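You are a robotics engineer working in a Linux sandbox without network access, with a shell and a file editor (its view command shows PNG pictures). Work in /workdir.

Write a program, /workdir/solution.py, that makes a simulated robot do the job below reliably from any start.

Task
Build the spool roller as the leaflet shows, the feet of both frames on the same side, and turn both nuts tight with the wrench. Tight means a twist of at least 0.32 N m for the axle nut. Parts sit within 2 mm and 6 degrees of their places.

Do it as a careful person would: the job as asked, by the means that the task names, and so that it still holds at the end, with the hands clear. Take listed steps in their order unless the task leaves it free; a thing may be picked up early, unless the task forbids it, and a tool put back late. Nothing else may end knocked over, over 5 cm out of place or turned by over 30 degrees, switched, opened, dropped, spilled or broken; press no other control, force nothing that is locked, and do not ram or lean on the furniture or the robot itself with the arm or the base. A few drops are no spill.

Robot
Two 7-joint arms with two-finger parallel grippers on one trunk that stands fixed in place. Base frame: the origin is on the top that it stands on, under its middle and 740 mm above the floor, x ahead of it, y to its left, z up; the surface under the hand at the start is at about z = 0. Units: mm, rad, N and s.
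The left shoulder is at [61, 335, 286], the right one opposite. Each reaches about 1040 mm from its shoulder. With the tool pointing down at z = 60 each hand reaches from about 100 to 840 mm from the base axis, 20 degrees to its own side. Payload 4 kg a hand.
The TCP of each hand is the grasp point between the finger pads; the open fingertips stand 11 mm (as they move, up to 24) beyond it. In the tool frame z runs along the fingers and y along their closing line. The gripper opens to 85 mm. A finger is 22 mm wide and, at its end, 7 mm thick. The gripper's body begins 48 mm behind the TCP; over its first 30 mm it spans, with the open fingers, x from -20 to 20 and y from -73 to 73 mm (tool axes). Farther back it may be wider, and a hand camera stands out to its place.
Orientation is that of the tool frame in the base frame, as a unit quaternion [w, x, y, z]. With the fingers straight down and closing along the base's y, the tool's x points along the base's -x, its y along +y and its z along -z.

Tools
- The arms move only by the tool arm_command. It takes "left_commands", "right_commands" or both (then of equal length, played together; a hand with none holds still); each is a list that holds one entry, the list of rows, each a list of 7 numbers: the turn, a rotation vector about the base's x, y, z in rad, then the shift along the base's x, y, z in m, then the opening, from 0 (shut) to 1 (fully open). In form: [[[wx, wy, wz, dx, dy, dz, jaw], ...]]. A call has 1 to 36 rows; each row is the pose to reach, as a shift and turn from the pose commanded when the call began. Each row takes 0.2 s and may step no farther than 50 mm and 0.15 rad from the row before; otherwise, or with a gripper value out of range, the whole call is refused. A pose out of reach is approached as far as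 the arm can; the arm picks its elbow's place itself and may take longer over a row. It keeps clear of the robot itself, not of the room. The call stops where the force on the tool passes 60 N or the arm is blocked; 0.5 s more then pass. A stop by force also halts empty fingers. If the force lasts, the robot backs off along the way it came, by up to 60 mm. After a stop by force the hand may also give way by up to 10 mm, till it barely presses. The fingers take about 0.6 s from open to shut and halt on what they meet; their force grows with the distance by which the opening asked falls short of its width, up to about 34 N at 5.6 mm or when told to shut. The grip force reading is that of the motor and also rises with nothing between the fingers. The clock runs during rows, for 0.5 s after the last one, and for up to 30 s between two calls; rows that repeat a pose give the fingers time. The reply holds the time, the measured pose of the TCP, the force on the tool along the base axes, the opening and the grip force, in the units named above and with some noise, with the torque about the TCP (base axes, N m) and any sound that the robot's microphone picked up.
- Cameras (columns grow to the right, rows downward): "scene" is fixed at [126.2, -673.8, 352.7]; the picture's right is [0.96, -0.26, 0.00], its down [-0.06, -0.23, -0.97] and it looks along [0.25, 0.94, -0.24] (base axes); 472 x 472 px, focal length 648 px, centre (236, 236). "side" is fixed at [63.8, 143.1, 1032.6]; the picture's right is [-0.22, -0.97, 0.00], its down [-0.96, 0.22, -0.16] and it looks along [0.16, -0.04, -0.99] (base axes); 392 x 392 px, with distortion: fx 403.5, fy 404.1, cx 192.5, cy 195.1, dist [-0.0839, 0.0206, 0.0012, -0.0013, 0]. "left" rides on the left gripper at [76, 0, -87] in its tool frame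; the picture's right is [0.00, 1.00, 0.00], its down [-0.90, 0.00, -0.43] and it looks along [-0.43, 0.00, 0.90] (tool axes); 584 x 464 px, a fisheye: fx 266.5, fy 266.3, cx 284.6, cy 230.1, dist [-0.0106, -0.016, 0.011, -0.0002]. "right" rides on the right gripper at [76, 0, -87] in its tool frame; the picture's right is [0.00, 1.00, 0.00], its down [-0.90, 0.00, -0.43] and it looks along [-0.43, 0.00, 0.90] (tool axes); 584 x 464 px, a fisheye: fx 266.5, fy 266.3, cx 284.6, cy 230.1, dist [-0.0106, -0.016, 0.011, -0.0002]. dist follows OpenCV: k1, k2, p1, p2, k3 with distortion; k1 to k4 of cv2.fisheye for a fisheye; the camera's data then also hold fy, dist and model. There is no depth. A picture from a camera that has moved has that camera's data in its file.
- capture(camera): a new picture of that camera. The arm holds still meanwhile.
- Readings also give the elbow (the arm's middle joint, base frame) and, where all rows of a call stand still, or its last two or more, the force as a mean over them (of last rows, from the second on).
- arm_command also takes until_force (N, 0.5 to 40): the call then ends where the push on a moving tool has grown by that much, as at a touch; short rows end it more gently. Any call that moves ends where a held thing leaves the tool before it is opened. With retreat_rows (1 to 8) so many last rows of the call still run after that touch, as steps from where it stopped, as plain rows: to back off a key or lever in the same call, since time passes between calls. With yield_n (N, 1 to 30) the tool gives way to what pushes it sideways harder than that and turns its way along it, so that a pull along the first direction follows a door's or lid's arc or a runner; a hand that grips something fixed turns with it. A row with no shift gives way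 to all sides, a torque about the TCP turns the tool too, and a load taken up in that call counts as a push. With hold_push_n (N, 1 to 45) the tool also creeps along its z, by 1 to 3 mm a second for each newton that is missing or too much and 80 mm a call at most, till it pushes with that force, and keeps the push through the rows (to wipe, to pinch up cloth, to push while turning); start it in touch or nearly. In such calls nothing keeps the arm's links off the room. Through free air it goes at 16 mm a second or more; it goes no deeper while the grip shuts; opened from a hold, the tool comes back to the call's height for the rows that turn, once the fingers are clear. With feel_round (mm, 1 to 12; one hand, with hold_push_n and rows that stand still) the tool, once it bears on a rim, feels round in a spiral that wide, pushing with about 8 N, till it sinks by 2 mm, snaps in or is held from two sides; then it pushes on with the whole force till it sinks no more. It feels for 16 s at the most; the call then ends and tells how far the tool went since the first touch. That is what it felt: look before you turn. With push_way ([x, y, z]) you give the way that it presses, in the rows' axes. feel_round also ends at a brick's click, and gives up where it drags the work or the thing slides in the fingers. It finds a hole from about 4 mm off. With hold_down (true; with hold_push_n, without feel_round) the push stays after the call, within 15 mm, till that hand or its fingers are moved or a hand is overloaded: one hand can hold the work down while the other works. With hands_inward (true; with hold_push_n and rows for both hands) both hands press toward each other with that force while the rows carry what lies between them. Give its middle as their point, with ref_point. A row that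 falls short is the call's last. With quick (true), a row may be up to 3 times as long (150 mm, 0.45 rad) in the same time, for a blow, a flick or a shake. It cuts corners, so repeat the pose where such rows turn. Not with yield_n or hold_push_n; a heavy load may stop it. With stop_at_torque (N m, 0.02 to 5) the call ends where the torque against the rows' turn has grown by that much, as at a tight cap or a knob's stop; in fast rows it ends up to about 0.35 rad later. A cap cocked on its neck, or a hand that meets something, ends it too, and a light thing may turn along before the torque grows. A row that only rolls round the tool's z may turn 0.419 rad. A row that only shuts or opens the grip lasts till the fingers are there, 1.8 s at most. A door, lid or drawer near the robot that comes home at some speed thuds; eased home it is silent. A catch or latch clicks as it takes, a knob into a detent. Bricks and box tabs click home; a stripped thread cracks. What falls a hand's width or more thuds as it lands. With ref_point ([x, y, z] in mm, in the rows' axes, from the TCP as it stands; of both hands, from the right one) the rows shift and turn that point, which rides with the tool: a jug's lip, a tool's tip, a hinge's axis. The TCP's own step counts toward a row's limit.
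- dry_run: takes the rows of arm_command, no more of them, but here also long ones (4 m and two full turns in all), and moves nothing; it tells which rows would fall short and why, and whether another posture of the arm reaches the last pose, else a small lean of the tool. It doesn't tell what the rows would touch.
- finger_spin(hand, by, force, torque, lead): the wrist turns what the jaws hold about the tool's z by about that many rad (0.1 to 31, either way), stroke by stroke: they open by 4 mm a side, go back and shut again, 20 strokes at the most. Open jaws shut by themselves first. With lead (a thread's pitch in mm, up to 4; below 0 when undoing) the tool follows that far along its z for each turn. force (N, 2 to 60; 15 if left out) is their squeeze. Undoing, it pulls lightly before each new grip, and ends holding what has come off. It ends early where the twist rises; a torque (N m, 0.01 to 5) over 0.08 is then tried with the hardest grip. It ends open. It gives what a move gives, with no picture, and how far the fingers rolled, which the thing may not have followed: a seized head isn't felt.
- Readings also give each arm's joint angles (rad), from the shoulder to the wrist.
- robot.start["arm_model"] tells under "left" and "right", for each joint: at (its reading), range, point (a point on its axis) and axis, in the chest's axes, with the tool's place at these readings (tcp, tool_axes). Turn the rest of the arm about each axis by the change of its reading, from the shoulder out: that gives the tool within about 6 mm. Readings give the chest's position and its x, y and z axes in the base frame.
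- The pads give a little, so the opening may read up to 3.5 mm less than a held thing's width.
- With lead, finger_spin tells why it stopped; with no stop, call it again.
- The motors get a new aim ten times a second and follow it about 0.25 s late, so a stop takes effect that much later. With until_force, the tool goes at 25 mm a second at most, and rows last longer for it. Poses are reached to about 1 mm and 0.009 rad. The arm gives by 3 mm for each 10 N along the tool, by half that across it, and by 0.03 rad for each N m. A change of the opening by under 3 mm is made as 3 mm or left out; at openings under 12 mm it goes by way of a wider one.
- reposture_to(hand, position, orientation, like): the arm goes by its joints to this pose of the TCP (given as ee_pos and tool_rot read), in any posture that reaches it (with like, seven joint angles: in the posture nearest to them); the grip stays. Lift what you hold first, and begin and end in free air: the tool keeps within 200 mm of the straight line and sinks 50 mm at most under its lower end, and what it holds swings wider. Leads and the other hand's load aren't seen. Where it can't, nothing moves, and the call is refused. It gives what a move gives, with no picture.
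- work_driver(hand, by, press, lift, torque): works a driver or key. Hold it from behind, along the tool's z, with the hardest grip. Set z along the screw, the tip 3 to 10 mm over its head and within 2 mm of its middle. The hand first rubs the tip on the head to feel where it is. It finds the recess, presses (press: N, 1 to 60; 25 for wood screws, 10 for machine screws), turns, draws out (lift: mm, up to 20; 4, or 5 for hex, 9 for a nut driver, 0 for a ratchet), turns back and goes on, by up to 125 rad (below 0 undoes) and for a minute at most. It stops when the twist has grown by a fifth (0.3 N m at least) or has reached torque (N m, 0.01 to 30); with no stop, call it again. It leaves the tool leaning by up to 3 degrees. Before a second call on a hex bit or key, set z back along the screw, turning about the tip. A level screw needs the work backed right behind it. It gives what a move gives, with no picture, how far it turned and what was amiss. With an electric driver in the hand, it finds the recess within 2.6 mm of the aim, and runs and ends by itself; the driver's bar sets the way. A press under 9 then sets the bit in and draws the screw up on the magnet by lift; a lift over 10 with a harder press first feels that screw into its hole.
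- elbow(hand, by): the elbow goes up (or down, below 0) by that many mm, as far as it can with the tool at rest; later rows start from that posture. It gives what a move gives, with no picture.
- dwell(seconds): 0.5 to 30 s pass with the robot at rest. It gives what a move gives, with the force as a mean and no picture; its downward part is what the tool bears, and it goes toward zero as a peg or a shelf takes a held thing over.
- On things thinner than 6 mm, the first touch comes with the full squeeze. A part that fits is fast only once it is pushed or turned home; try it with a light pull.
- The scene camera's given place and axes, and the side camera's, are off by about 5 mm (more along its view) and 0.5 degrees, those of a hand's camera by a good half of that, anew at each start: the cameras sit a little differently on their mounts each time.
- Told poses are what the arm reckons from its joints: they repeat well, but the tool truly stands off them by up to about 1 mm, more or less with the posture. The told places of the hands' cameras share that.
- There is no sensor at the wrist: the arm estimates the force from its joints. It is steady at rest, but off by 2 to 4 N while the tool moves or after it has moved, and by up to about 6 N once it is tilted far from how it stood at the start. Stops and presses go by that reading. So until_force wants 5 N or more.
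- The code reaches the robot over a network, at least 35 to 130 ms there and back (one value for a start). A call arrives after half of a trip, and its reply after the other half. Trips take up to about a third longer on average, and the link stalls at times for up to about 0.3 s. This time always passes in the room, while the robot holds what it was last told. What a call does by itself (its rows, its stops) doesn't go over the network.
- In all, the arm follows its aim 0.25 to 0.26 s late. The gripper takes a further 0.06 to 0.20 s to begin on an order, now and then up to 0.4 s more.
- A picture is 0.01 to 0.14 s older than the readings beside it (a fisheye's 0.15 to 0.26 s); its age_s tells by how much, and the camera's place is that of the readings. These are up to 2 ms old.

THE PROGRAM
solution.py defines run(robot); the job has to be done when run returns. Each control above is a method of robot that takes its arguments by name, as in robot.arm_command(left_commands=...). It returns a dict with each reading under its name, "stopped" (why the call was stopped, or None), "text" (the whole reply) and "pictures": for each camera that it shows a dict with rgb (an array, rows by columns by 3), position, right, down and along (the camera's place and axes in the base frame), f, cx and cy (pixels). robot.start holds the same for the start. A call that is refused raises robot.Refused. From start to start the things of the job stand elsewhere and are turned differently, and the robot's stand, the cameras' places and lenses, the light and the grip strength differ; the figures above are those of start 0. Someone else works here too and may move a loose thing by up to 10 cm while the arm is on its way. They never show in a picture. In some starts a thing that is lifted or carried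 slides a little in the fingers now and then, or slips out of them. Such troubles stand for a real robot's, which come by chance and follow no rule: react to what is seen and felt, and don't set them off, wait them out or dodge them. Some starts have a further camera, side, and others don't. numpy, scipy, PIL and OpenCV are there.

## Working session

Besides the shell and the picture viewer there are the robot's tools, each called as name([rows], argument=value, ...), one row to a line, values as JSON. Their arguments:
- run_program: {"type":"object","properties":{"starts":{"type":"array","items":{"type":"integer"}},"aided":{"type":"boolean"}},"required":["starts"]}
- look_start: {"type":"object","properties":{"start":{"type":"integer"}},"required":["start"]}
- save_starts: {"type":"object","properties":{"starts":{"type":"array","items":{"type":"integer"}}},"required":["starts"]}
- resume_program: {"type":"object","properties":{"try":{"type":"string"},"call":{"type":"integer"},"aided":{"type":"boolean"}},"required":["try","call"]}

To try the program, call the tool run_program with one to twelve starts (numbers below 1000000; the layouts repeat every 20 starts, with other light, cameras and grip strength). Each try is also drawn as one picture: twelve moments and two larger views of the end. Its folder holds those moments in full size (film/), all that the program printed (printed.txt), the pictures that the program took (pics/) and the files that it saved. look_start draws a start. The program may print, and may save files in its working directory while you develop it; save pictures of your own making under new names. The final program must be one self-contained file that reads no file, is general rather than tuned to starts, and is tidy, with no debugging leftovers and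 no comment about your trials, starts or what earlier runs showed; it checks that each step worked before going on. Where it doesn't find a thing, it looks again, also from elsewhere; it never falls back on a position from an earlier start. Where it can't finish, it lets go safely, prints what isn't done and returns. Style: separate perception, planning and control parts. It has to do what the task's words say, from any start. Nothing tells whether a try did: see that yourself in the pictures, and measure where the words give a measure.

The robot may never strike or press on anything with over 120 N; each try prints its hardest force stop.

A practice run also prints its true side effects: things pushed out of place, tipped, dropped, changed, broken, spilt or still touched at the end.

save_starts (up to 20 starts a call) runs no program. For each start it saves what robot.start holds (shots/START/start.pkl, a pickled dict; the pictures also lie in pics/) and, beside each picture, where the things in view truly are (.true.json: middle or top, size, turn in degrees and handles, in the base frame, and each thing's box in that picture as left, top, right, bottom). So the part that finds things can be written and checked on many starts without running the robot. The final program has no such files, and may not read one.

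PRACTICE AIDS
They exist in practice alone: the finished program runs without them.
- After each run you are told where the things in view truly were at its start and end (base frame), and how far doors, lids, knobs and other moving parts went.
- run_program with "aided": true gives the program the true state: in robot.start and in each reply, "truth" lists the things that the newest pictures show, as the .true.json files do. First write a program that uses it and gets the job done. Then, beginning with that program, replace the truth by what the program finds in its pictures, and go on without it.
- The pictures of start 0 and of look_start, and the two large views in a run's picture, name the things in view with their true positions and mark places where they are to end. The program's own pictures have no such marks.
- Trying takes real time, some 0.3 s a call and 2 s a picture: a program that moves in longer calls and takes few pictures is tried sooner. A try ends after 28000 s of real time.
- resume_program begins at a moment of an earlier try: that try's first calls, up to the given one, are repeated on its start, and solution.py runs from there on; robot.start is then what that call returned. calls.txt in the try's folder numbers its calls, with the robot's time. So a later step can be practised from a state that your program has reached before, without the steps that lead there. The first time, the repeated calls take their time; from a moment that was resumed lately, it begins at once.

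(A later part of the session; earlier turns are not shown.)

```bash
cd /workdir && cat src/e_job.py | tail -n +331
```

```text
        arm = self.arm
        arm.rise(max(TRAVEL_FLOOR - arm.pose.lowest(hand_points(0, round(arm.width))[0]), 0), 25)

    def reach_over(self, arm, goal, opening):
        """Brings the fingertips over an axle, straight above a pose."""
        self.use(arm)
        self.travel(goal.shifted((TRAVEL_FLOOR - goal.lowest(hand_points(0, round(opening))[0])) * UP), opening)

    def run_down(self, seat, height):
        """Spins a nut down from so high till it is snug."""
        part = seat.carried_by(self.scene.frame)
        for _ in range(5):
            arm, goal = self.planner.spinning(part.place + (height - 1.2) * UP)
            self.reach_over(arm, goal, opening_for(NUT.width))
            arm.touch(goal, 10, 0)
            snug = arm.spin_down(2 * np.pi * max(height, 0) / THREAD_PITCH + 4)
            self.leave_push()
            height = self.feel_nut(seat)
            if height is None:
                raise Trouble("the nut is not on its thread")
            if snug and height < FELT_SEATED + 0.5:
                return
        raise Trouble("the nut does not go down to the frame")

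    def push(self, goal, force, height):
        """Pushes a part from so high down to a hard stop at this pose; tells how far above that it stayed."""
        height = self.arm.press(goal, force, height)
        if height > 1 and force == PUSH_FORCE:      # a tight fit: go on from a load that is already there
            self.arm.nudge(-6 * UP)
            height = self.arm.press(goal, force, height)
        return height

    def push_home(self, seat, height):
        """Pushes a part down with the fingertips astride the axle; tells how far above its seat it was felt to stay."""
        part = seat.carried_by(self.scene.frame)
        opening, top = PUSH_OPENINGS[seat.kind], part.place + part.kind.height / 2 * UP
        force = PUSH_FORCE if seat.kind is BEARING else 15
        short = max(LOWEST_OVER_AXLE - finger_reach(opening) - top[2], 0)       # by which an upright hand falls short
        if not short or height > short + 25:
            arm, goal = self.planner.pushing(top + short * UP, opening, 0)
            tip = goal.shifted((AXLE_TIP - top[2] - short) * UP)
            proud = top[2] + height - AXLE_TIP
            self.reach_over(arm, goal, 0 if proud > -3 else opening)
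            if proud > -3:      # shut fingers bring it level with the tip
                self.push(tip, force, proud)
                arm.go(tip.shifted(4 * UP))
                arm.grip(opening)
                height -= proud
            arm.go(tip.shifted(2.5 * UP))
            height = short + (arm.press(goal, force, height - short, False) if short else self.push(goal, force, height))
            self.leave_push()
        if short and height <= short + 25:
            arm, goal = self.planner.pushing(top, opening, PUSH_TILT)
            self.reach_over(arm, goal, opening + 12)
            arm.go(goal.shifted((height + 14) * UP))
            arm.grip(opening)
            height = self.push(goal, force, height)
            self.leave_push()
        return height

    def leave_push(self):
        """The fingers open first: under load they may have folded in on the axle."""
        self.arm.grip(min(self.arm.width + 12, FULLY_OPEN))
        self.clear_axle()

    def centre_roller(self, seat):
        """Pinches the top of a roller from two sides, which sets it straight round its axle."""
        top = at_height(seat.carried_by(self.scene.frame).place, 86)
        for yaw in self.scene.frame.yaw + np.array([45, 135]) * DEG:
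            arm, goal = self.planner.pinching(top, ROLLER.width, yaw)
            self.reach_over(arm, goal, ROLLER.width + 16)
            arm.touch(goal, 10, 0)
            arm.grip(0)
            arm.release()
            self.clear_axle()

    def send_home(self, seat, height):
        """Gets a part that is on the axle, so high over its seat, down onto it."""
        if seat.kind is NUT:
            self.run_down(seat, height)
        elif seat.kind in (BEARING, ROLLER) or height > SEATED:
            height = self.push_home(seat, height)
            if FELT_SEATED < height < 9 and seat.kind in (BEARING, ROLLER) and seat.place[2] > 40:
                self.centre_roller(seat)
                height = self.push_home(seat, height)
            if not -2.5 < height < FELT_SEATED:
                raise Trouble(f"the {seat.kind.name} is not down on its seat")

    def mount(self, seat):
        """Gets one part onto its seat, whatever comes between."""
        height = None
        for _ in range(TRIES):
            if height is None:
                if not self.attempt(self.fetch, seat.kind, seat):
                    continue
                started = self.attempt(self.thread_on, seat)
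                height = self.inspect(seat)
                if height is None and started and seat.kind is BEARING:     # it may sit askew on the tip
                    self.attempt(self.push_home, seat, AXLE_TIP + BEARING.height - seat.carried_by(self.scene.frame).place[2])
                    height = self.inspect(seat)
            if height is not None:
                if self.attempt(self.send_home, seat, height):
                    self.scene.mounted.append(seat)
                    return
                height = self.inspect(seat)
        raise Trouble(f"a {seat.kind.name} could not be mounted")

    def attempt(self, step, *arguments):
        """Tells whether a step worked; if not, the hand is free again."""
        try:
            step(*arguments)
            return True
        except Trouble as trouble:
            self.recover(trouble)
            return False

    def recover(self, trouble):
        print(f"Trying again: {trouble}.")
        for _ in range(3):
            try:
                self.free_hand()
                if isinstance(trouble, NoRoom) and trouble.place is not None:
                    self.make_room(trouble.place)
                return
            except Trouble as further:
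                print(f"Trying again: {further}.")
        raise trouble

    def free_hand(self):
        if self.arm.held:
            self.lay_down()
        else:
            self.arm.release()
            self.clear_axle()

    # ---------------------------------------------------------------- tightening

    @staticmethod
    def jaw_seat(nut):
        """The spanner with its jaw on a nut."""
        return replace(nut, kind=SPANNER, place=nut.place + JAW_LIFT * UP)

    def jaw_pose(self, nut, back, aside=0.0):
        """The pose that has the jaw so far short of a nut, and open along the nut's x."""
        held, tilt = self.arm.held, self.grasp.pose.tilt
        yaw = nut.yaw - held.carried_by(Pose(nut.place, 0, tilt)).yaw
        return Pose.putting(held.place, nut.to_world([-back, aside, JAW_LIFT]), yaw, tilt)

    def look_at_jaw(self):
        """A view, the spanner as it shows there, and whether it does."""
        arm = self.arm
        view = arm.look()
        seen = spanner_in_hand(self.grasp.held, view)
        arm.held = seen or arm.held
        return view, arm.held.carried_by(view.hand[0]), seen is not None

    def line_up(self, seat):
        """Holds the jaw over the way onto a nut, square to its flats; gives the side frame and, in its axes, the nut."""
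        scene = self.scene
        for _ in range(8):
            on = self.planner.seating(self.grasp, self.jaw_seat(seat).carried_by(scene.frame))
            approach = self.grasp.held.carried_by(on).yaw
            self.travel(self.sunk(on.shifted(-JAW_CLEAR * way(approach)), AXLE_TIP - TRAVEL_FLOOR - SAG[SPANNER]))
            view, jaw, shown = self.look_at_jaw()
            if not shown or np.linalg.norm(self.arm.held.place - self.grasp.held.place) > 4.5:
                self.planner.shunned += [on] * (not shown)
                raise Trouble("the spanner has moved in the fingers")
            if not scene.refit_frame(view, [jaw]):
                self.find_frame_again()
                continue
            nut, top = nut_on_frame(seat.carried_by(scene.frame), view, [jaw]), scene.follow_top(view, [jaw])
            if nut is None or top.score < 0.45:
                self.planner.shunned.append(on)
                continue
            askew = wrap(nut.yaw - approach, FLAT)
            seat.axes = turn_z(nut.yaw - scene.frame.yaw)
            if abs(askew) < 5 * DEG:
                return top, replace(nut, axes=turn_z(approach + askew)).within(top)
        raise Trouble("the nut's flats could not be made out")

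    def follow_nut(self, top, nut, back):
        """The side frame as it is seen now, and whether the nut on it is so far out in front of the jaw."""
        view, jaw, shown = self.look_at_jaw()
        top = self.scene.follow_top(view, [jaw], top)
        miss = jaw.to_local(nut.carried_by(top).place) - [back, 0, -JAW_LIFT]
        return top, top.score > 0.4 and np.all(abs(miss) < [2.2, 2.2 if shown else 4.5, 3.2])

    def slide_on(self, top, nut, aside):
        """Slides the jaw onto a nut, watching that the work is not pushed away instead; tells whether it went on."""
        arm = self.arm
        arm.go(self.jaw_pose(nut.carried_by(top), JAW_CLEAR), 6)
        top, _ = self.follow_nut(top, nut, JAW_CLEAR)
        stations = {back: self.jaw_pose(nut.carried_by(top), back, aside) for back in (17, 11, 6, JAW_ON)}
        arm.go(stations.pop(17))
        for back, pose in stations.items():
            arm.follow(line(arm.aimed, pose, 1.4), until_force=10)
            if not self.follow_nut(top, nut, back)[1]:
                self.planner.shunned.append(pose)
                return False
        return True

    def stroke(self, top, nut):
        """Pulls the spanner till the nut is tight or the stroke ends, and eases off; tells whether it is tight."""
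        arm, start, pivot, step = self.arm, self.arm.aimed, nut.carried_by(top).place, 0.025
        room, _ = self.planner.pull(self.grasp, start, pivot, self.planner.relief(axle=pivot))
        unloaded = arm.twist_at(start) / 2 + PRY * arm.width        # the twist that is felt at rest is half chance
        seen, tight = top, False
        for count, angle in enumerate(np.arange(step, max(room, 0.3 * STROKE), step)):
            load = arm.twist_at(start.turned(-angle, pivot)) + PRY * arm.width - unloaded
            if load > TIGHT or count % 4 == 3:
                seen, on_nut = self.follow_nut(seen, nut, JAW_ON)
                dragged = wrap(top.yaw - seen.yaw) > 4 * DEG        # the board takes no more twist than this
                tight = on_nut and load > TIGHT * (0.7 if dragged else 1)
                if load > TIGHT or dragged or not on_nut:
                    break
        arm.move([start.turned(0.05 + 0.07 * load - angle, pivot)])     # into the middle of the jaw's play
        return tight

    def draw_off(self, top, nut):
        """Draws the jaw off the nut. While a twist is left it clings and the work comes along: then it is eased anew."""
        arm, eased, pivot = self.arm, self.arm.aimed, nut.carried_by(top).place
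        out = -way(arm.held.carried_by(eased).yaw)
        top, _ = self.follow_nut(top, nut, JAW_ON)
        farthest = max(pivot @ out, nut.carried_by(top).place @ out) + 2
        for further in np.array([0, 2, -2, 4, -4, 1]) * DEG:
            start = eased.turned(further, pivot)
            arm.move(line(arm.aimed, start, 2))
            for by in (3.5, 7.5, 12.5, JAW_CLEAR):
                arm.move(line(arm.aimed, start.shifted(by * out), 2))
                top, _ = self.follow_nut(top, nut, JAW_ON + by)
                if nut.carried_by(top).place @ out > farthest:
                    break
            else:
                return
        arm.move(line(arm.aimed, eased.shifted(JAW_CLEAR * out), 2))

    def tighten(self, seat):
        """Turns a nut with the spanner's jaw, stroke by stroke, till it is tight."""
        for aside in (0, 0.5, -0.5) * 4:
            top, nut = self.line_up(seat)
            tight = self.slide_on(top, nut, aside) and self.stroke(top, nut)
            self.tight += [seat] * bool(tight)
            self.draw_off(top, nut)
            if tight:
                return
        raise Trouble("the nut did not get tight")

    def tighten_both(self):
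        """Tightens the nuts that are not tight yet, and sees to it that the spanner is put away."""
        nuts = [part for part in self.scene.mounted if part.kind is NUT and part not in self.tight]
        if nuts:
            self.fetch(SPANNER, self.jaw_seat(nuts[0]))
        elif not self.scene.parts(SPANNER):
            self.take(SPANNER, self.arm.place)
        for nut in nuts:
            self.tighten(nut)
        if self.arm.held:
            self.lay_down()

    # ---------------------------------------------------------------- all of it

    def build(self):
        if not any(self.attempt(self.survey, arm) for arm in self.arms * 2):
            raise Trouble("the kit could not be surveyed")
        for kind, z, places in STEPS:
            for x in places:
                self.mount(self.scene.seat(kind, z, x))
        if not any(self.attempt(self.tighten_both) for _ in range(TRIES)):
            raise Trouble("the work with the spanner could not be finished")

    def withdraw(self):
        """Lets go of what the hand still holds and takes the arms out of the way."""
        for _ in range(3):
            try:
                if self.arm.held:
                    self.lay_down()
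                for arm in self.arms:
                    if not arm.resting:
                        self.rest(arm)
                return
            except (Trouble, self.arm.robot.Refused) as trouble:
                print(f"While withdrawing: {trouble}.")


def run(robot):
    job = Job(robot)
    try:
        job.build()
        print("The spool roller is built and both nuts are tight.")
    except (Trouble, robot.Refused) as trouble:
        print(f"Not done: {trouble}.")
    job.withdraw()
```

```bash
cd /workdir && cat src/d_control.py
```

```text
# ======================================================================================
# Control
# ======================================================================================

FULLY_OPEN = 85.0
ROLL_ROW = 0.4      # a row that only rolls the tool may turn it this far
GIVE = 0.75         # the most that the arm yields to a push from below, for each N
DRAG_GIVE = 12.0    # how far it yields while it pushes a bearing along an axle
SPIN_SQUEEZE = 10.0
SPIN_TWIST = 0.06   # the fingers only run a nut down; it is for the spanner to tighten it
DRIFT = 0.33        # as it yields, the tool moves away from the shoulder by this share of that


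class Arm:
    """One arm with its gripper and its camera."""

    def __init__(self, robot, side):
        self.robot, self.side = robot, side
        self.limb = Limb(robot.start["arm_model"][side], robot.start["chest position"])
        self.read(robot.start)
        self.mount = Mount(robot.start["pictures"][side], self.place, self.axes)
        self.aim, self.aim_axes = self.place, self.axes     # as last commanded: rows count from there
        self.opening = min(self.width, FULLY_OPEN)          # as last asked
        self.held = None                                    # the part between the fingers, in the tool frame
        self.resting = self.calibrated = False

    def read(self, reply):
        def reading(name):
            return np.array(reply[f"{self.side}_{name}"], float)
        self.place, self.width = reading("ee_pos"), float(reading("gripper_width"))
        self.axes = Rotation.from_quat(np.roll(reading("tool_rot"), -1)).as_matrix()
        self.force, self.torque = reading("wrist_force"), reading("wrist_torque")
        self.joints, self.inward = reading("joint angles"), 1 if self.side == "right" else -1
        self.roll = np.pi + self.inward * self.joints[6]
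        self.stopped = reply.get("stopped")

    @property
    def pose(self):
        return Pose.of(self.place, self.axes)

    @property
    def aimed(self):
        return Pose.of(self.aim, self.aim_axes)

    def correct_aim(self, share=1.0):
        """Moves the reckoned aim by this share toward the measured pose."""
        self.aim = self.aim + share * (self.place - self.aim)
        self.aim_axes = turn(share * turn_vector(self.axes @ self.aim_axes.T)) @ self.aim_axes

    def play(self, rows, **options):
        """Plays rows of a turn and a shift, both counted from the aim."""
        listed = [[*map(float, spin), *(float(d) / 1000 for d in shift), self.opening / FULLY_OPEN] for spin, shift in rows]
        self.read(self.robot.arm_command(**{f"{self.side}_commands": [listed]}, **options))
        self.aim, self.aim_axes = self.aim + rows[-1][1], turn(rows[-1][0]) @ self.aim_axes
        if self.stopped:
            self.correct_aim()
        if self.held and self.width < 4:
            name, self.held = self.held.kind.name, None
            raise Trouble(f"the {name} slipped out of the fingers")

    def follow(self, poses, **options):
        """Moves through poses, one for each row; tells whether it was stopped on the way."""
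        while poses:
            rows = [np.array([turn_vector(pose.axes @ self.aim_axes.T), pose.place - self.aim]) for pose in poses[:33]]
            rows = list(itertools.takewhile(lambda row: np.linalg.norm(row[0]) < 2.9, rows))
            lead_in = int(np.max(np.linalg.norm(rows[0], axis=1) / [0.145, 48])) + 1
            self.play([rows[0] * k / lead_in for k in range(1, lead_in)] + rows, **options)
            if self.stopped:
                return True
            if not options and np.linalg.norm(self.place - self.aim) > 15:
                self.correct_aim()
                raise Trouble(f"the {self.side} arm fell short of its pose")
            poses = poses[len(rows):]
        return False

    def move(self, poses):
        """Moves through poses in free air."""
        if self.follow(poses + poses[-1:]):
            raise Trouble(f"the {self.side} arm met something on its way")
        self.correct_aim(0.3 if np.linalg.norm(self.place - self.aim) < 1.5 else 1.0)

    def go(self, goal, step=12.0):
        for _ in range(2):
            self.move(line(self.pose, goal, step))
            if np.linalg.norm(self.place - goal.place) < 1.5:
                return

    def rise(self, by, step=20.0):
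        self.go(self.aimed.at(self.place[2] + by), step)

    def touch(self, goal, force, gentle=6.0):
        """Goes down toward a pose, slowly over its last stretch, till it meets that force; tells whether it did."""
        start = self.aimed
        slow = goal.shifted(np.clip(start.place[2] - goal.place[2], 0, gentle) * UP)
        fast = line(start, slow, 5) if start.place[2] > slow.place[2] + 0.5 else []
        return self.follow(fast + line(fast[-1] if fast else start, goal, 1.6), until_force=force)

    def press(self, goal, force, touch=0.0, stop=True):
        """Pushes something from so far above a pose straight down; tells how far above that pose it got.

        With a hard stop there, the rows lead on beyond it till the force is reached."""
        heights = np.r_[np.arange(150, 0, -5), np.arange(0, -(GIVE * force + 3) * stop - 1, -2.5)]
        heights = heights[heights < self.aim[2] - goal.place[2] - 1]
        gives = np.clip(touch - heights, 0, DRAG_GIVE) + np.maximum(-heights - DRAG_GIVE, 0)
        inward = DRIFT * unit(at_height(self.limb.shoulder - goal.place, 0))
        if not self.follow([goal.shifted(z * UP + give * inward) for z, give in zip(heights, gives)], until_force=force):
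            self.follow([goal.at(self.place[2])] * 2, until_force=force)
        return self.place[2] - goal.place[2]

    def nudge(self, shift):
        self.play([(np.zeros(3), shift)])

    def grip(self, opening):
        self.opening = float(opening)
        self.nudge(np.zeros(3))

    def release(self):
        self.held = None
        self.grip(opening_for(self.width))

    def spin(self, angle):
        """Rolls the upright tool, clockwise as seen from above."""
        count = int(abs(angle) / ROLL_ROW) + 1
        self.play([(-UP * angle * k / count, np.zeros(3)) for k in [*range(1, count + 1), count]])

    def spin_down(self, angle):
        """Turns a nut down its thread stroke by stroke; tells whether it got snug on the way."""
        self.read(self.robot.finger_spin(hand=self.side, by=float(min(angle, 31)), force=SPIN_SQUEEZE,
                                         torque=SPIN_TWIST, lead=THREAD_PITCH))
        self.correct_aim()
        self.opening = min(self.width, FULLY_OPEN)
        return any(words in (self.stopped or "") for words in ("twist", "too hard"))

    def twist_at(self, pose):
        """Goes to a pose close by; gives the twist that is felt against turning clockwise, in N m."""
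        self.follow([pose] * 2)
        return self.torque[2]

    @property
    def swivel(self):
        """How far the first joint is turned from where the arm points; turned far, it soon reaches its end."""
        return self.joints[0] - self.inward * heading(self.limb.span(self.pose))

    def square_shoulder(self):
        """Takes the usual posture, with the tool where it is."""
        like = self.joints * [1, 0, 0, 1, 0, 1, 1] - self.swivel * np.eye(7)[0]
        orientation = np.roll(Rotation.from_matrix(self.axes).as_quat(), 1)
        self.read(self.robot.reposture_to(hand=self.side, position=self.place.tolist(),
                                          orientation=orientation.tolist(), like=like.tolist()))
        self.correct_aim()

    def look(self):
        self.read(self.robot.dwell(seconds=0.5))
        picture = self.robot.capture(camera=self.side)["pictures"][self.side]
        return View(picture, self.place, self.width, self.mount)
```

```bash
cd /workdir && sed -n 330,574p src/b_perception.py
```

```text
                  [view], (2, 2, 2, 0, 0, 0), (), (5, 3, 2)).within(hand)
              for aside, lower in itertools.product((0, -3, 3, -6), (0, -4, 4, -8, 8)))
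    seen = max(trials, key=lambda body: body.score - 0.01 * np.linalg.norm(body.place - held.place))
    return replace(seen, kind=SPANNER) if seen.score > 0.36 else None


def overlap(body, other):
    """Whether a body's middle lies in another one, or so close to it that both cannot be there."""
    local = other.to_local(body.place)
    return any(np.max(p.normals @ local - p.offsets) < 2.5 for p in other.kind.solid if p is not PLANK)


def search(kind, views, board, others, least=0.55):
    """All parts of a kind that the views show apart from the other bodies, the best match first."""
    found = []
    for view in views:
        for pixels in patches(view, kind.colour, board):
            ray = view.rays(pixels.mean(axis=0, keepdims=True))
            if any(np.isfinite(body.entry(view.eye, ray)[0]) for body in [*found, *view.hand, *others]
                   if body.kind in (kind, view.hand[0].kind)):
                continue
            trials = (fit(body, [view], slack_of(body), others, (6, 3)) for body in guesses(kind, view, pixels, board, others))
            trials = [t for t in trials if t.score > 0.4 and not any(overlap(t, body) for body in others)]
            trials = sorted(trials, key=lambda t: -t.score)[:6]
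            best = best_of(fit(t, views, slack_of(t, 2, 0.3), others, (3, 2)) for t in trials)
            if best and kind.colour == "steel" and (best.shown < 0.6 or np.linalg.norm(view.eye - best.place) > 375):
                continue        # grey things are easily mistaken from afar
            if best and best.score > least:
                found.append(spacer_attitude(best, views, board, others) if kind is SPACER else best)
    found.sort(key=lambda body: -body.score)
    return [body for k, body in enumerate(found)
            if all(apart(body.place, better.place) > 0.8 * max(kind.width, 13) for better in found[:k])]


def on_or_off_board(part, earlier, board, others):
    """Near the board's edge, one view does not tell whether a part rests on it or on the table: earlier ones decide."""
    eye, above = part.views[0].eye, part.place[2] - part.corners()[:, 2].min()
    places = {floor: eye + (part.place - eye) * (floor + above - eye[2]) / (part.place[2] - eye[2]) for floor in (0.0, BOARD_TOP)}
    best = best_of(fit(replace(part, place=place), [*part.views, *earlier], slack_of(part, 1), others, (3, 2))
                   for floor, place in places.items() if bears(floor, place, board, others))
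    return fit(best, part.views, slack_of(best, 1), others, (3, 2)) if best and best.score > 0.45 else part


def beside_board(part, board):
    """A part on the table, moved out of the board if it was seen to reach into that."""
    local = board.to_local(part.place)
    across = np.argmax(abs(local[:2]) - PLANK.outline.max(axis=0))
    lacking = max(-beyond_board(board, part.corners()).min(), 0)
    return replace(part, place=part.place + min(lacking, 1.5) * np.sign(local[across]) * board.axes[:, across])


def board_under(frame, views, others):
    """The board, whose nest in the middle holds the axle frame."""
    guess = Body(BOARD, at_height(frame.place, BOARD_TOP / 2), turn_z(frame.yaw))
    return fit(guess, views, (5, 5, 0, 0, 0, 0.02), others)


@dataclass
class Slope:
    """A board that leans, as the leaflet does: its foot line and how it rises behind that."""
    foot: np.ndarray
    back: np.ndarray
    rise: float
    half_width: float

    def heights(self, points, top=290.0):
        depth = (points - self.foot) @ self.back
        inside = (abs((points - self.foot) @ np.cross(UP, self.back)) < self.half_width) & (depth < 1.3 * top / self.rise)
        return np.where(inside, np.clip(depth * self.rise, 0, top), 0)


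def raised_points(views, board):
    """Marks that stand above the table beside the board, triangulated from pairs of views."""
    sift, points = cv2.SIFT_create(1500), [np.zeros((0, 3))]
    marks = [(view, *sift.detectAndCompute(cv2.cvtColor(view.rgb, cv2.COLOR_RGB2GRAY), None)) for view in views]
    for (a, keys_a, looks_a), (b, keys_b, looks_b) in itertools.combinations(marks, 2):
        pairs = [m for m, n in cv2.BFMatcher().knnMatch(looks_a, looks_b, k=2) if m.distance < 0.8 * n.distance]
        if np.linalg.norm(a.eye - b.eye) < 50 or not pairs:
            continue
        from_a = a.rays(np.array([keys_a[m.queryIdx].pt for m in pairs]))
        from_b = b.rays(np.array([keys_b[m.trainIdx].pt for m in pairs]))
        across = np.cross(from_a, from_b)
        spread = np.maximum(np.linalg.norm(across, axis=1), 1e-6)
        distance = np.sum(np.cross(b.eye - a.eye, from_b) * across, axis=1) / spread ** 2
        good = (spread > 0.12) & (distance > 100) & (distance < 700) & (abs(across @ (b.eye - a.eye)) < 2 * spread)
        points.append(a.eye + from_a[good] * distance[good, None])
    points = np.vstack(points)
    return points[(points[:, 2] > 10) & (points[:, 2] < 300) & (beyond_board(board, points) > 15)]


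def find_leaflet(views, board):
    """The leaflet's face, as the steep plane that holds most of the raised marks."""
    points, best = raised_points(views, board), np.zeros((0, 3))
    chance = np.random.default_rng(0)
    for _ in range(600 if len(points) > 10 else 0):
        a, b, c = points[chance.choice(len(points), 3, replace=False)]
        normal = unit(np.cross(b - a, c - a))
        on = abs((points - a) @ normal) < 3
        if 0.2 < abs(normal[2]) < 0.85 and on.sum() > len(best):
            best = points[on]
    if len(best) < 25:
        return None
    middle = np.median(best, axis=0)
    best = best[np.linalg.norm(best - middle, axis=1) < 350]
    middle = best.mean(axis=0)
    normal = np.linalg.eigh(np.cov(best.T))[1][:, 0]
    normal *= np.sign(normal[2])
    back, rise = -unit(at_height(normal, 0)), np.hypot(*normal[:2]) / normal[2]
    side = np.cross(UP, back)
    left, right = np.percentile((best - middle) @ side, [1, 99])
    foot = at_height(middle, 0) - back * middle[2] / rise + side * (left + right) / 2
    return Slope(foot, back, rise, max(right - left, 420) / 2 + 45)


class Scene:
    """What is known of the table: board, axle frame, leaflet, the loose parts and those mounted."""

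    def __init__(self):
        self.board = self.frame = self.leaflet = None
        self.loose = []
        self.mounted = []       # in the frame's own axes
        self.emptied = []       # holders whose part has been taken

    def bodies(self, without=None):
        fixed = [self.board, self.frame] + [part.carried_by(self.frame) for part in self.mounted] if self.frame else []
        return [body for body in fixed + self.loose if body is not without]

    def parts(self, kind):
        return [body for body in self.loose if body.kind is kind]

    def due(self, kind):
        """How many parts of a kind are still to be used."""
        total = sum(len(places) for step, _, places in STEPS if step is kind) or 1
        return total - sum(part.kind is kind for part in self.mounted)

    def seat(self, kind, z, x):
        """A part as it would sit on the frame, in the frame's own axes."""
        return Body(kind, np.array([x, 0, z - BOARD_TOP - AXLE_FRAME.height / 2]), np.eye(3))

    def holder(self, kind, holder):
        x, y, z, yaw = holder
        return Body(kind, at_height(self.board.to_world([x, y, 0]), z), turn_z(self.board.yaw + yaw))

    def move_frame(self, frame):
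        """Takes the frame to be there; the board and what lies on it go with it."""
        def along(body):
            return body.within(self.frame).carried_by(frame)
        for part in self.loose:
            if beyond_board(self.board, part.place) < 0:
                part.place, part.axes = along(part).place, along(part).axes
        self.board, self.frame = along(self.board), frame

    def find_frame(self, views):
        """Finds the axle frame and the board under it anywhere in the views; tells whether that worked."""
        frames = [fit(guess, views, (2, 2, 0, 0, 0, 0.02), (), (3, 2), self.mounted)
                  for guess in search(AXLE_FRAME, views, None, [], 0.4)]
        frame = best_of(frames)
        board = board_under(frame, views, []) if frame and frame.score > 0.5 else None
        if board is None or board.score < 0.3:
            return False
        if self.frame:
            self.move_frame(frame)
        self.frame, self.board = frame, board
        return True

    def refit_frame(self, view, others=()):
        """Corrects the frame's place by a close view of it and of what it carries; tells whether it is still there."""
        board = fit(self.board, [view], (2, 2, 0, 0, 0, 0.01), [*self.bodies(without=self.board), *others])
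        axes = board.axes if board.score > 0.5 else self.board.axes     # the board's long edges show the turn best
        riders = [part for part in self.mounted if part.kind is not NUT]
        frame = fit(replace(self.frame, axes=axes), [view], (2, 2, 0, 0, 0, 0.008), [*self.loose, *others], riders=riders)
        if frame.score > 0.45:
            self.frame, self.board = frame, Body(BOARD, at_height(frame.place, self.board.place[2]), axes)
        return frame.score > 0.45

    def find_parts(self, kind, views):
        """Looks for missing parts of a kind, on their holders and elsewhere."""
        for holder in kind.holders:
            guess = self.holder(kind, holder)
            if holder not in self.emptied and all(apart(guess.place, part.place) > 8 for part in self.parts(kind)):
                part = fit(guess, views, slack_of(guess, 2), self.bodies(), (3, 2))
                self.loose += [part] if part.score > 0.45 and apart(part.place, guess.place) < 4 else []
        missing = self.due(kind) - len(self.parts(kind))
        if missing > 0:
            self.loose += self.search(kind, views, self.bodies())[:missing]

    def search(self, kind, views, others):
        found = search(kind, views, self.board, others)
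        return [part for part in found if self.leaflet is None or self.leaflet.heights(part.place) < 25]

    def look_again(self, part, view):
        """Refits a loose part to a fresh view, or finds where it has gone; None if the view does not show it."""
        others = self.bodies(without=part)
        seen = fit(part, [view], slack_of(part, 3), others)
        if part.kind is SPACER and (min(part.score, seen.score) < 0.35 or apart(seen.place, part.place) > 2.5):
            seen = spacer_attitude(seen, [view], self.board, others)
        elif part.kind is SPACER and not part.upright:
            seen = lying_spacer(seen, [view], others)
        if seen.score < (0.35 if part.kind in (SPACER, SPANNER) else 0.45):
            seen = min(self.search(part.kind, [view], others), key=lambda body: apart(body.place, part.place), default=None)
        if seen and 2 < apart(seen.place, part.place) < 25 and abs(beyond_board(self.board, seen.place)) < 20 and seen.place[2] < 21:
            seen = on_or_off_board(seen, part.views, self.board, others)
        if seen and seen.place[2] < BOARD_TOP:
            seen = beside_board(seen, self.board)
        self.loose = [body for body in self.loose if body is not part] + ([seen] if seen else [])
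        return seen

    def follow_rollers(self, view):
        """Standing rollers are tall enough to be in the hand's way: notes one that is no longer where it was."""
        known = self.parts(ROLLER)
        for new in self.search(ROLLER, [view], self.bodies()) if known else ():
            scores = [fit(old, [view], slack_of(old, 2), self.bodies(without=old)).score for old in known]
            gone = [old for old, score in zip(known, scores) if score < 0.4 and apart(old.place, new.place) < 130]
            if gone and new.score > 0.7:
                gone[0].place, gone[0].axes = new.place, new.axes

    def in_hand(self, held, view):
        """Where in the tool frame a held part is seen to be. Of a small one only a slide along the fingers shows well."""
        hand, long = view.hand[0], held.kind is SIDE_FRAME
        part = replace(held, kind=SHADED.get(held.kind, held.kind)).carried_by(hand)
        slack = (2, 2, 2, 0, 0, 0.02) if long else (0.3, 0.3, 2, 0, 0, 0)
        trials = (fit(replace(part, place=part.place + by * hand.axes[:, 2]), [view], slack, (), (4, 2))
                  for by in (0, -4, 4, -8, 8, 12))
        seen = max(trials, key=lambda body: body.score - 0.015 * long * np.linalg.norm(body.place - part.place)).within(hand)
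        slide = seen.place[2] - held.place[2] - 0.5
        if seen.score < 0.42 or not (long or abs(slide) > 1.5):
            return held
        return seen if long else replace(held, place=held.place + slide * UP)

    def follow_top(self, view, others, top=None):
        """The side frame on the axles, which shows how the work sways and turns under the spanner."""
        top = top or next(part for part in self.mounted if part.kind is SIDE_FRAME).carried_by(self.frame)
        return fit(top, [view], (3, 3, 0, 0, 0, 0.03), others, (12, 6, 3, 2))

    def height_over(self, seat, view):
        """How far above its seat a part sits on the axle; None if the view shows none there."""
        part, others = seat.carried_by(self.frame), self.bodies()
        rises = np.arange(0, AXLE_TIP + part.kind.height / 2 - part.place[2], 5)
        best = best_of(fit(replace(part, place=part.place + rise * UP), [view], (0.15, 0.15, 3, 0, 0, 0), others, (3, 2))
                       for rise in rises)
        return best.place[2] - part.place[2] if best.score > 0.45 else None

    def take(self, part):
        self.loose.remove(part)
        self.emptied += [h for h in part.kind.holders if apart(self.holder(part.kind, h).place, part.place) < 5]
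```

```bash
cd /workdir && cat dev/z_dev.py dev/rl.py dev/lg.sh dev/ds.py; cat runs/016_start185/printed.txt | cut -c1-1200
```

```text
# ---- development hooks
import os, sys, pickle, time, traceback
np.set_printoptions(precision=2, suppress=True, linewidth=250)
START = int(os.getcwd().split('start')[-1].split('_')[0]) if 'start' in os.getcwd() else 0
DEV = dict(t=0, job=None, truth=[], looks=[], line=[], recov=0, calls=0)
LOG = open('log.txt', 'w', buffering=1)
def log(*a): print('%6.1f' % DEV['t'], *a, file=LOG)
def brief(s): DEV['line'].append(s); log('##', s)
def chain():
    f, out = sys._getframe(2), []
    while f and len(out) < 4:
        n = f.f_code.co_name
        if n not in ('follow', 'move', 'play', 'w', '<listcomp>') and not n.startswith('_'): out.append(n)
        f = f.f_back
    return '<'.join(out)
class Abort(Exception): pass
T0 = time.time(); WALL = 125 * 60
_read, _play = Arm.read, Arm.play
def _pl(self, rows, **o):
    DEV['aim'] = self.aim + rows[-1][1]; _play(self, rows, **o)
Arm.play = _pl
def _r(self, reply):
    DEV['t'] = reply.get('t', 0); DEV['calls'] += 1; _read(self, reply); p = self.pose; DEV['reply'] = reply
    extra = [l for l in reply.get('text', '').split('\n') if l and not l.startswith(('t:', 'left_', 'right_', 'chest', 'stopped', 'truth', 'head pan')) and 'joints allow' not in l]
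    log(self.side[0], chain(), self.place, 'y%.1f t%.1f r%.0f' % (p.yaw / DEG, p.tilt / DEG, self.roll / DEG), 'd', np.round(self.place - DEV.get('aim', self.place), 1), 'F', self.force, 'T', self.torque, 'w', self.width, 'q %.1f %.1f %.1f' % tuple(self.joints[:3]), (self.stopped or '')[:90], extra or '', 'W%.0f' % (time.time() - T0))
    if time.time() - T0 > WALL: raise Abort()
Arm.read = _r
def snap(b): return b and (b.kind.name, b.place.copy(), b.axes.copy(), b.score)
def _look(self):
    self.read(self.robot.dwell(seconds=0.5)); r = self.robot.capture(camera=self.side); pic = r['pictures'][self.side]
    tr = r.get('truth') or []; DEV['truth'] = tr['things'] if isinstance(tr, dict) else tr; sc = DEV['job'].scene
    DEV['looks'].append(dict(side=self.side, t=DEV['t'], why=chain(), tcp=self.place, w=self.width, pic={k: v for k, v in pic.items() if k != 'rgb'}, mount=dict(self.mount.__dict__),
        frame=snap(sc.frame), board=snap(sc.board), loose=[snap(b) for b in sc.loose], mounted=[snap(b) for b in sc.mounted], held=snap(self.held), truth=DEV['truth'], leaflet=sc.leaflet and sc.leaflet.__dict__))
    pickle.dump(DEV['looks'], open('looks.pkl', 'wb')); log('look', len(DEV['looks']) - 1)
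    return View(pic, self.place, self.width, self.mount)
Arm.look = _look
TN = {'spacer': 'axle spacer', 'roller': 'flanged roller', 'bearing': 'skate bearing', 'nut': 'axle nut', 'side frame': 'side frame', 'spanner': 'spanner', 'axle frame': 'axle frame'}
def vs(b):
    c = b.to_world([*on_handle([76.5, 0]), 0] if b.kind is SPANNER else [0, -9 if b.kind in (SIDE_FRAME, AXLE_FRAME) else 0, 52 * (b.kind is AXLE_FRAME)])
    T = [t for t in DEV['truth'] if t['name'] == TN[b.kind.name]]
    t = min(T, key=lambda t: np.linalg.norm(c - t['centre']), default=None)
    return f'{b.kind.name} {b.place} {"up" if b.upright else "lying"} s{b.score:.2f}' + (f' truth-est {t["centre"] - c} tilt {t["tilt"]}' if t else '')
def wrapm(cls, name, after):
    f = getattr(cls, name)
    def w(self, *a, **k):
        r = f(self, *a, **k); after(self, r, *a); return r
    setattr(cls, name, w)
wrapm(Scene, 'look_again', lambda s, r, p, v: log('look_again', r and vs(r), r and 'moved %.1f' % apart(r.place, p.place)) or ((r is None or apart(r.place, p.place) > 6) and brief('MOVED(%s)' % (r and round(apart(r.place, p.place))))))
wrapm(Scene, 'refit_frame', lambda s, r, *a: log('refit', r, vs(s.frame), 'yaw %.2f' % (s.frame.yaw / DEG)) or (r or brief('NOFRAME')))
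wrapm(Scene, 'in_hand', lambda s, r, h, v: log('in_hand', h.place, '->', r.place, 'yaw%.1f' % (r.yaw / DEG), vs(r.carried_by(v.hand[0]))) or (np.linalg.norm(r.place - h.place) > 1.5 and brief('HAND%.1f' % np.linalg.norm(r.place - h.place))))
wrapm(Scene, 'height_over', lambda s, r, seat, v: log('height', vs(replace(seat.carried_by(s.frame)))) or brief('h-' if r is None else 'h%.1f' % r))
wrapm(Job, 'survey', lambda s, r, a: [log('part', vs(b)) for b in s.scene.loose] and log(s.scene.leaflet) or brief('found%d%s' % (len(s.scene.loose), '' if s.scene.leaflet else ' NOLEAFLET')))
wrapm(Job, 'calibrate', lambda s, r, v: log('mount', s.arm.mount.place, turn_vector(s.arm.mount.told_axes.T @ s.arm.mount.axes) / DEG))
wrapm(Job, 'feel_for', lambda s, r, g, below: brief('PROBE-') if r is None else apart(r.place, g.place) > 0.1 and brief('PROBE%.1f' % apart(r.place, g.place)))
wrapm(Job, 'push_home', lambda s, r, *a: brief('f%.1f' % r))
wrapm(Job, 'feel_tip', lambda s, r, g: log('feel_tip %.2f' % (r.place[2] - g.place[2])))
wrapm(Job, 'feel_nut', lambda s, r, *a: brief('n-' if r is None else 'n%.1f' % r))
wrapm(Arm, 'spin_down', lambda s, r, a: log('spin', a, DEV['reply']['text'][:400].split('\n')[0], '|', s.stopped) or brief('spin%.0f%s' % (a, 'S' if r else '')))
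def facts(tag):
    log('FACTS', tag, ' '.join('%s%s y%.0f t%.0f' % (t['name'].split()[-1 if 'nut' in t['name'] else 0], np.array(t['centre']), t['yaw'], t['tilt']) for t in DEV['truth'] if t['name'] in ('axle nut', 'spanner', 'axle frame', 'side frame')))
wrapm(Job, 'stroke', lambda s, r, *a: brief('%s%.2f' % ('TIGHT' if r else 'flat', DEV.pop('peak', 0))))
def _tw(s, r, pose):
    DEV['peak'] = max(DEV.get('peak', 0), r); log('TWIST %.2f = T %.2f lag %.3f' % (r, s.torque[2], wrap(s.pose.yaw - s.aimed.yaw)), 'yaw %.1f' % (s.pose.yaw / DEG))
wrapm(Arm, 'twist_at', _tw)
def _lu(s, r, seat):
    top, nut = r; n = nut.carried_by(top); log('LINE_UP top', top.place, '%.1f s%.2f' % (top.yaw / DEG, top.score), 'nut', n.place, '%.1f' % (n.yaw / DEG), 'held', s.arm.held.place); facts('line_up')
wrapm(Job, 'line_up', _lu)
def _fn(s, r, top0, nut, back):
    top = r[0]; jaw = s.arm.held.carried_by(s.arm.pose)
    log('FOLLOW back', back, r[1], 'top', top.place, '%.1f s%.2f' % (top.yaw / DEG, top.score), 'miss', jaw.to_local(nut.carried_by(top).place) - [back, 0, -JAW_LIFT], 'jaw', jaw.place, '%.1f' % (jaw.yaw / DEG)); facts('follow')
wrapm(Job, 'follow_nut', _fn)
wrapm(Job, 'slide_on', lambda s, r, *a: r or brief('OFF'))
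_nof = nut_on_frame
def nut_on_frame(nut, view, others):
    r = _nof(nut, view, others); log('nut_on_frame', r and (r.place, round(r.yaw / DEG, 1))); r or brief('NONUT'); return r
_sih = spanner_in_hand
def spanner_in_hand(h, v):
    r = _sih(h, v); log('spanner_in_hand', h.place, '->', r and (r.place - h.place, round(r.score, 2))); r or brief('NOJAW'); return r
_do = Job.draw_off
def _d(s, *a):
    n = len(DEV['looks']); _do(s, *a); n = len(DEV['looks']) - n; log('DRAWN', n); n > 5 and brief('CLING%d' % n)
Job.draw_off = _d
wrapm(Arm, 'square_shoulder', lambda s, r: brief('SQUARE%.1f' % s.swivel))
wrapm(Job, 'rest', lambda s, r, a: log('rested', a.side, a.joints, 'swivel %.2f' % a.swivel))
wrapm(Job, 'centre_roller', lambda s, r, *a: brief('CENTRE'))
wrapm(Arm, 'press', lambda s, r, *a: log('press ended %.2f' % r))
_pick = Job.pick
def _p(self, part, g):
    brief(f'|{g.arm.side[0]}{part.kind.name[:4]}{"" if g.direct else "*"}' + (f'/{g.pose.tilt / DEG:.0f}' if g.pose.tilt else '')); log('grasp', g.pose, g.held.place, g.cost); _pick(self, part, g)
Job.pick = _p
_recover = Job.recover
def _rec(self, trouble):
    brief(f'[{trouble}]'); DEV['recov'] += 1
    if DEV['recov'] > MAX_RECOV: raise Abort()
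    _recover(self, trouble)
Job.recover = _rec
_init = Job.__init__
def _i(self, robot): DEV['job'] = self; _init(self, robot)
Job.__init__ = _i
MAX_RECOV = 5
_run, _print = run, print
def print(*a, **k): _print(*a, **k) if k else log('PRINT', *a) or (a[0].startswith('Trying') or brief(a[0][:70]))
def run(robot):
    t0 = time.time()
    try: _run(robot)
    except Abort: brief('ABORT')
    except Exception: brief(traceback.format_exc()[-700:])
    _print(' '.join(DEV['line']), 't=%.0f wall=%.0f' % (DEV['t'], time.time() - t0))
"""reload looks of a real run"""
from ds import *
S=globals(); src(S,'a-e')
KINDS={k.name:k for k in (AXLE_FRAME,SIDE_FRAME,SPACER,ROLLER,BEARING,NUT,SPANNER,BOARD)}
def body(s): return s and Body(KINDS[s[0]],s[1].copy(),s[2].copy(),s[3])
class Run:
    def __init__(s,name):
        s.d='/workdir/runs/'+name; s.L=pickle.load(open(s.d+'/looks.pkl','rb')); s.st=int(name.split('start')[1])
        fs=sorted(glob.glob(s.d+'/pics/*.png'),key=lambda f:int(os.path.basename(f).split('_')[0])); s.fs=[f for f in fs if not os.path.basename(f).startswith('000_')]
    def view(s,k):
        l=s.L[k]; m=Mount.__new__(Mount); m.__dict__.update(l['mount'])
        return View(dict(l['pic'],rgb=cv2.imread(s.fs[k])[...,::-1].copy()),l['tcp'],l['w'],m)
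    def scene(s,k):
        l=s.L[k]; sc=Scene(); sc.frame,sc.board=body(l['frame']),body(l['board']); sc.loose=[body(b) for b in l['loose']]; sc.mounted=[body(b) for b in l['mounted']]
        sc.leaflet=l['leaflet'] and Slope(**l['leaflet']); return sc
    def held(s,k): return body(s.L[k]['held'])
    def planner(s,k):
        st=pickle.load(open(f'/workdir/shots/{s.st%20}/start.pkl','rb'))
        class R: start=st
        arms=[Arm(R,h) for h in('right','left')]
        for a in arms: a.calibrated=True; a.roll=np.pi; a.resting=a.side!=s.L[k]['side']
        return Planner(s.scene(k),arms)
    def truth(s,k,name): return [t for t in s.L[k]['truth'] if name in t['name']]
#!/bin/bash
# lg.sh run_start from to
sed -E 's/\["(right|left) joints allow[^"]*"\]//; s/<mount|<build|<run//g; s/ +/ /g; s/\[ /[/g; s/ \]/]/g' /workdir/runs/$1/log.txt | awk -v a=$2 -v b=$3 '$1>=a && $1<=b' | cut -c1-${4:-200}
import json,glob,pickle,sys,os,numpy as np,cv2
sys.path.insert(0,'/workdir/dev')
from cam import load
np.set_printoptions(precision=2,suppress=True,linewidth=200)
def src(g,parts='ab'):
    for f in sorted(glob.glob('/workdir/src/[%s]_*.py'%parts)): exec(compile(open(f).read(),f,'exec'),g)
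def views008(S,st,run='008'):
    d=f'/workdir/runs/{run}_start{st}'
    caps=[json.loads(l) for l in open(d+'/caps.jsonl')]
    fs=sorted(glob.glob(d+'/pics/*_right.png'))[1:]
    m=S['Mount'](load(fs[0]),np.array(caps[0]['p']),np.array(caps[0]['R']))
    V=[S['View'](load(f),c['p'],c['w'],m) for c,f in zip(caps,fs)]
    tr={}
    if os.path.exists(d+'/truth.pkl'):
        for t in pickle.load(open(d+'/truth.pkl','rb')):
            for x in (t or []): tr[(x['name'],tuple(x['centre']))]=x
    return m,V,list(tr.values())
def draw(S,view,bodies,scale=3,others=(),crop=None):
    im=cv2.resize(view.rgb[...,::-1].copy(),None,fx=scale,fy=scale,interpolation=cv2.INTER_CUBIC)
    for b in bodies:
        e=S['find_edges'](b,view,[o for o in others if o is not b],2)
        for p,q,s in zip(view.project(b.to_world(e.points)),e.found,e.strength):
            cv2.circle(im,tuple(np.round((p+.5)*scale-.5).astype(int)),1,(0,0,255) if s>.5 else (0,0,0),-1)
    if crop is not None:
        c=((view.project(np.array(crop[0],float))+.5)*scale).astype(int); h=crop[1]
        im=cv2.copyMakeBorder(im,h,h,h,h,0)[max(c[1],0):max(c[1],0)+2*h,max(c[0],0):max(c[0],0)+2*h]
        if im.shape[:2]!=(2*h,2*h): im=np.zeros((2*h,2*h,3),np.uint8)
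    return im
def tile(ims,cols,out):
    ims=list(ims)
    while len(ims)%cols: ims.append(ims[0]*0)
    cv2.imwrite(out,np.vstack([np.hstack(ims[i:i+cols]) for i in range(0,len(ims),cols)]))
found14 |rspac h1.3 |rspac h0.9 |rbear h90.3 f0.0 |rbear h90.7 f-0.1 |rroll*/-36 |rroll h-1.0 f-0.3 |rroll h-0.9 f-0.3 |rbear h29.2 f-0.1 |rbear h28.3 f-0.3 |rspac h- h- h- |rspac/8 h8.4 f7.4 [the spacer is not down on its seat] h7.6 f7.2 [the spacer is not down on its seat] h6.6 f7.3 [the spacer is not down on its seat] h6.6 f6.9 [the spacer is not down on its seat] h5.3 f7.5 [the spacer is not down on its seat] h6.4 f7.2 [the spacer is not down on its seat] ABORT t=558 wall=1093
```

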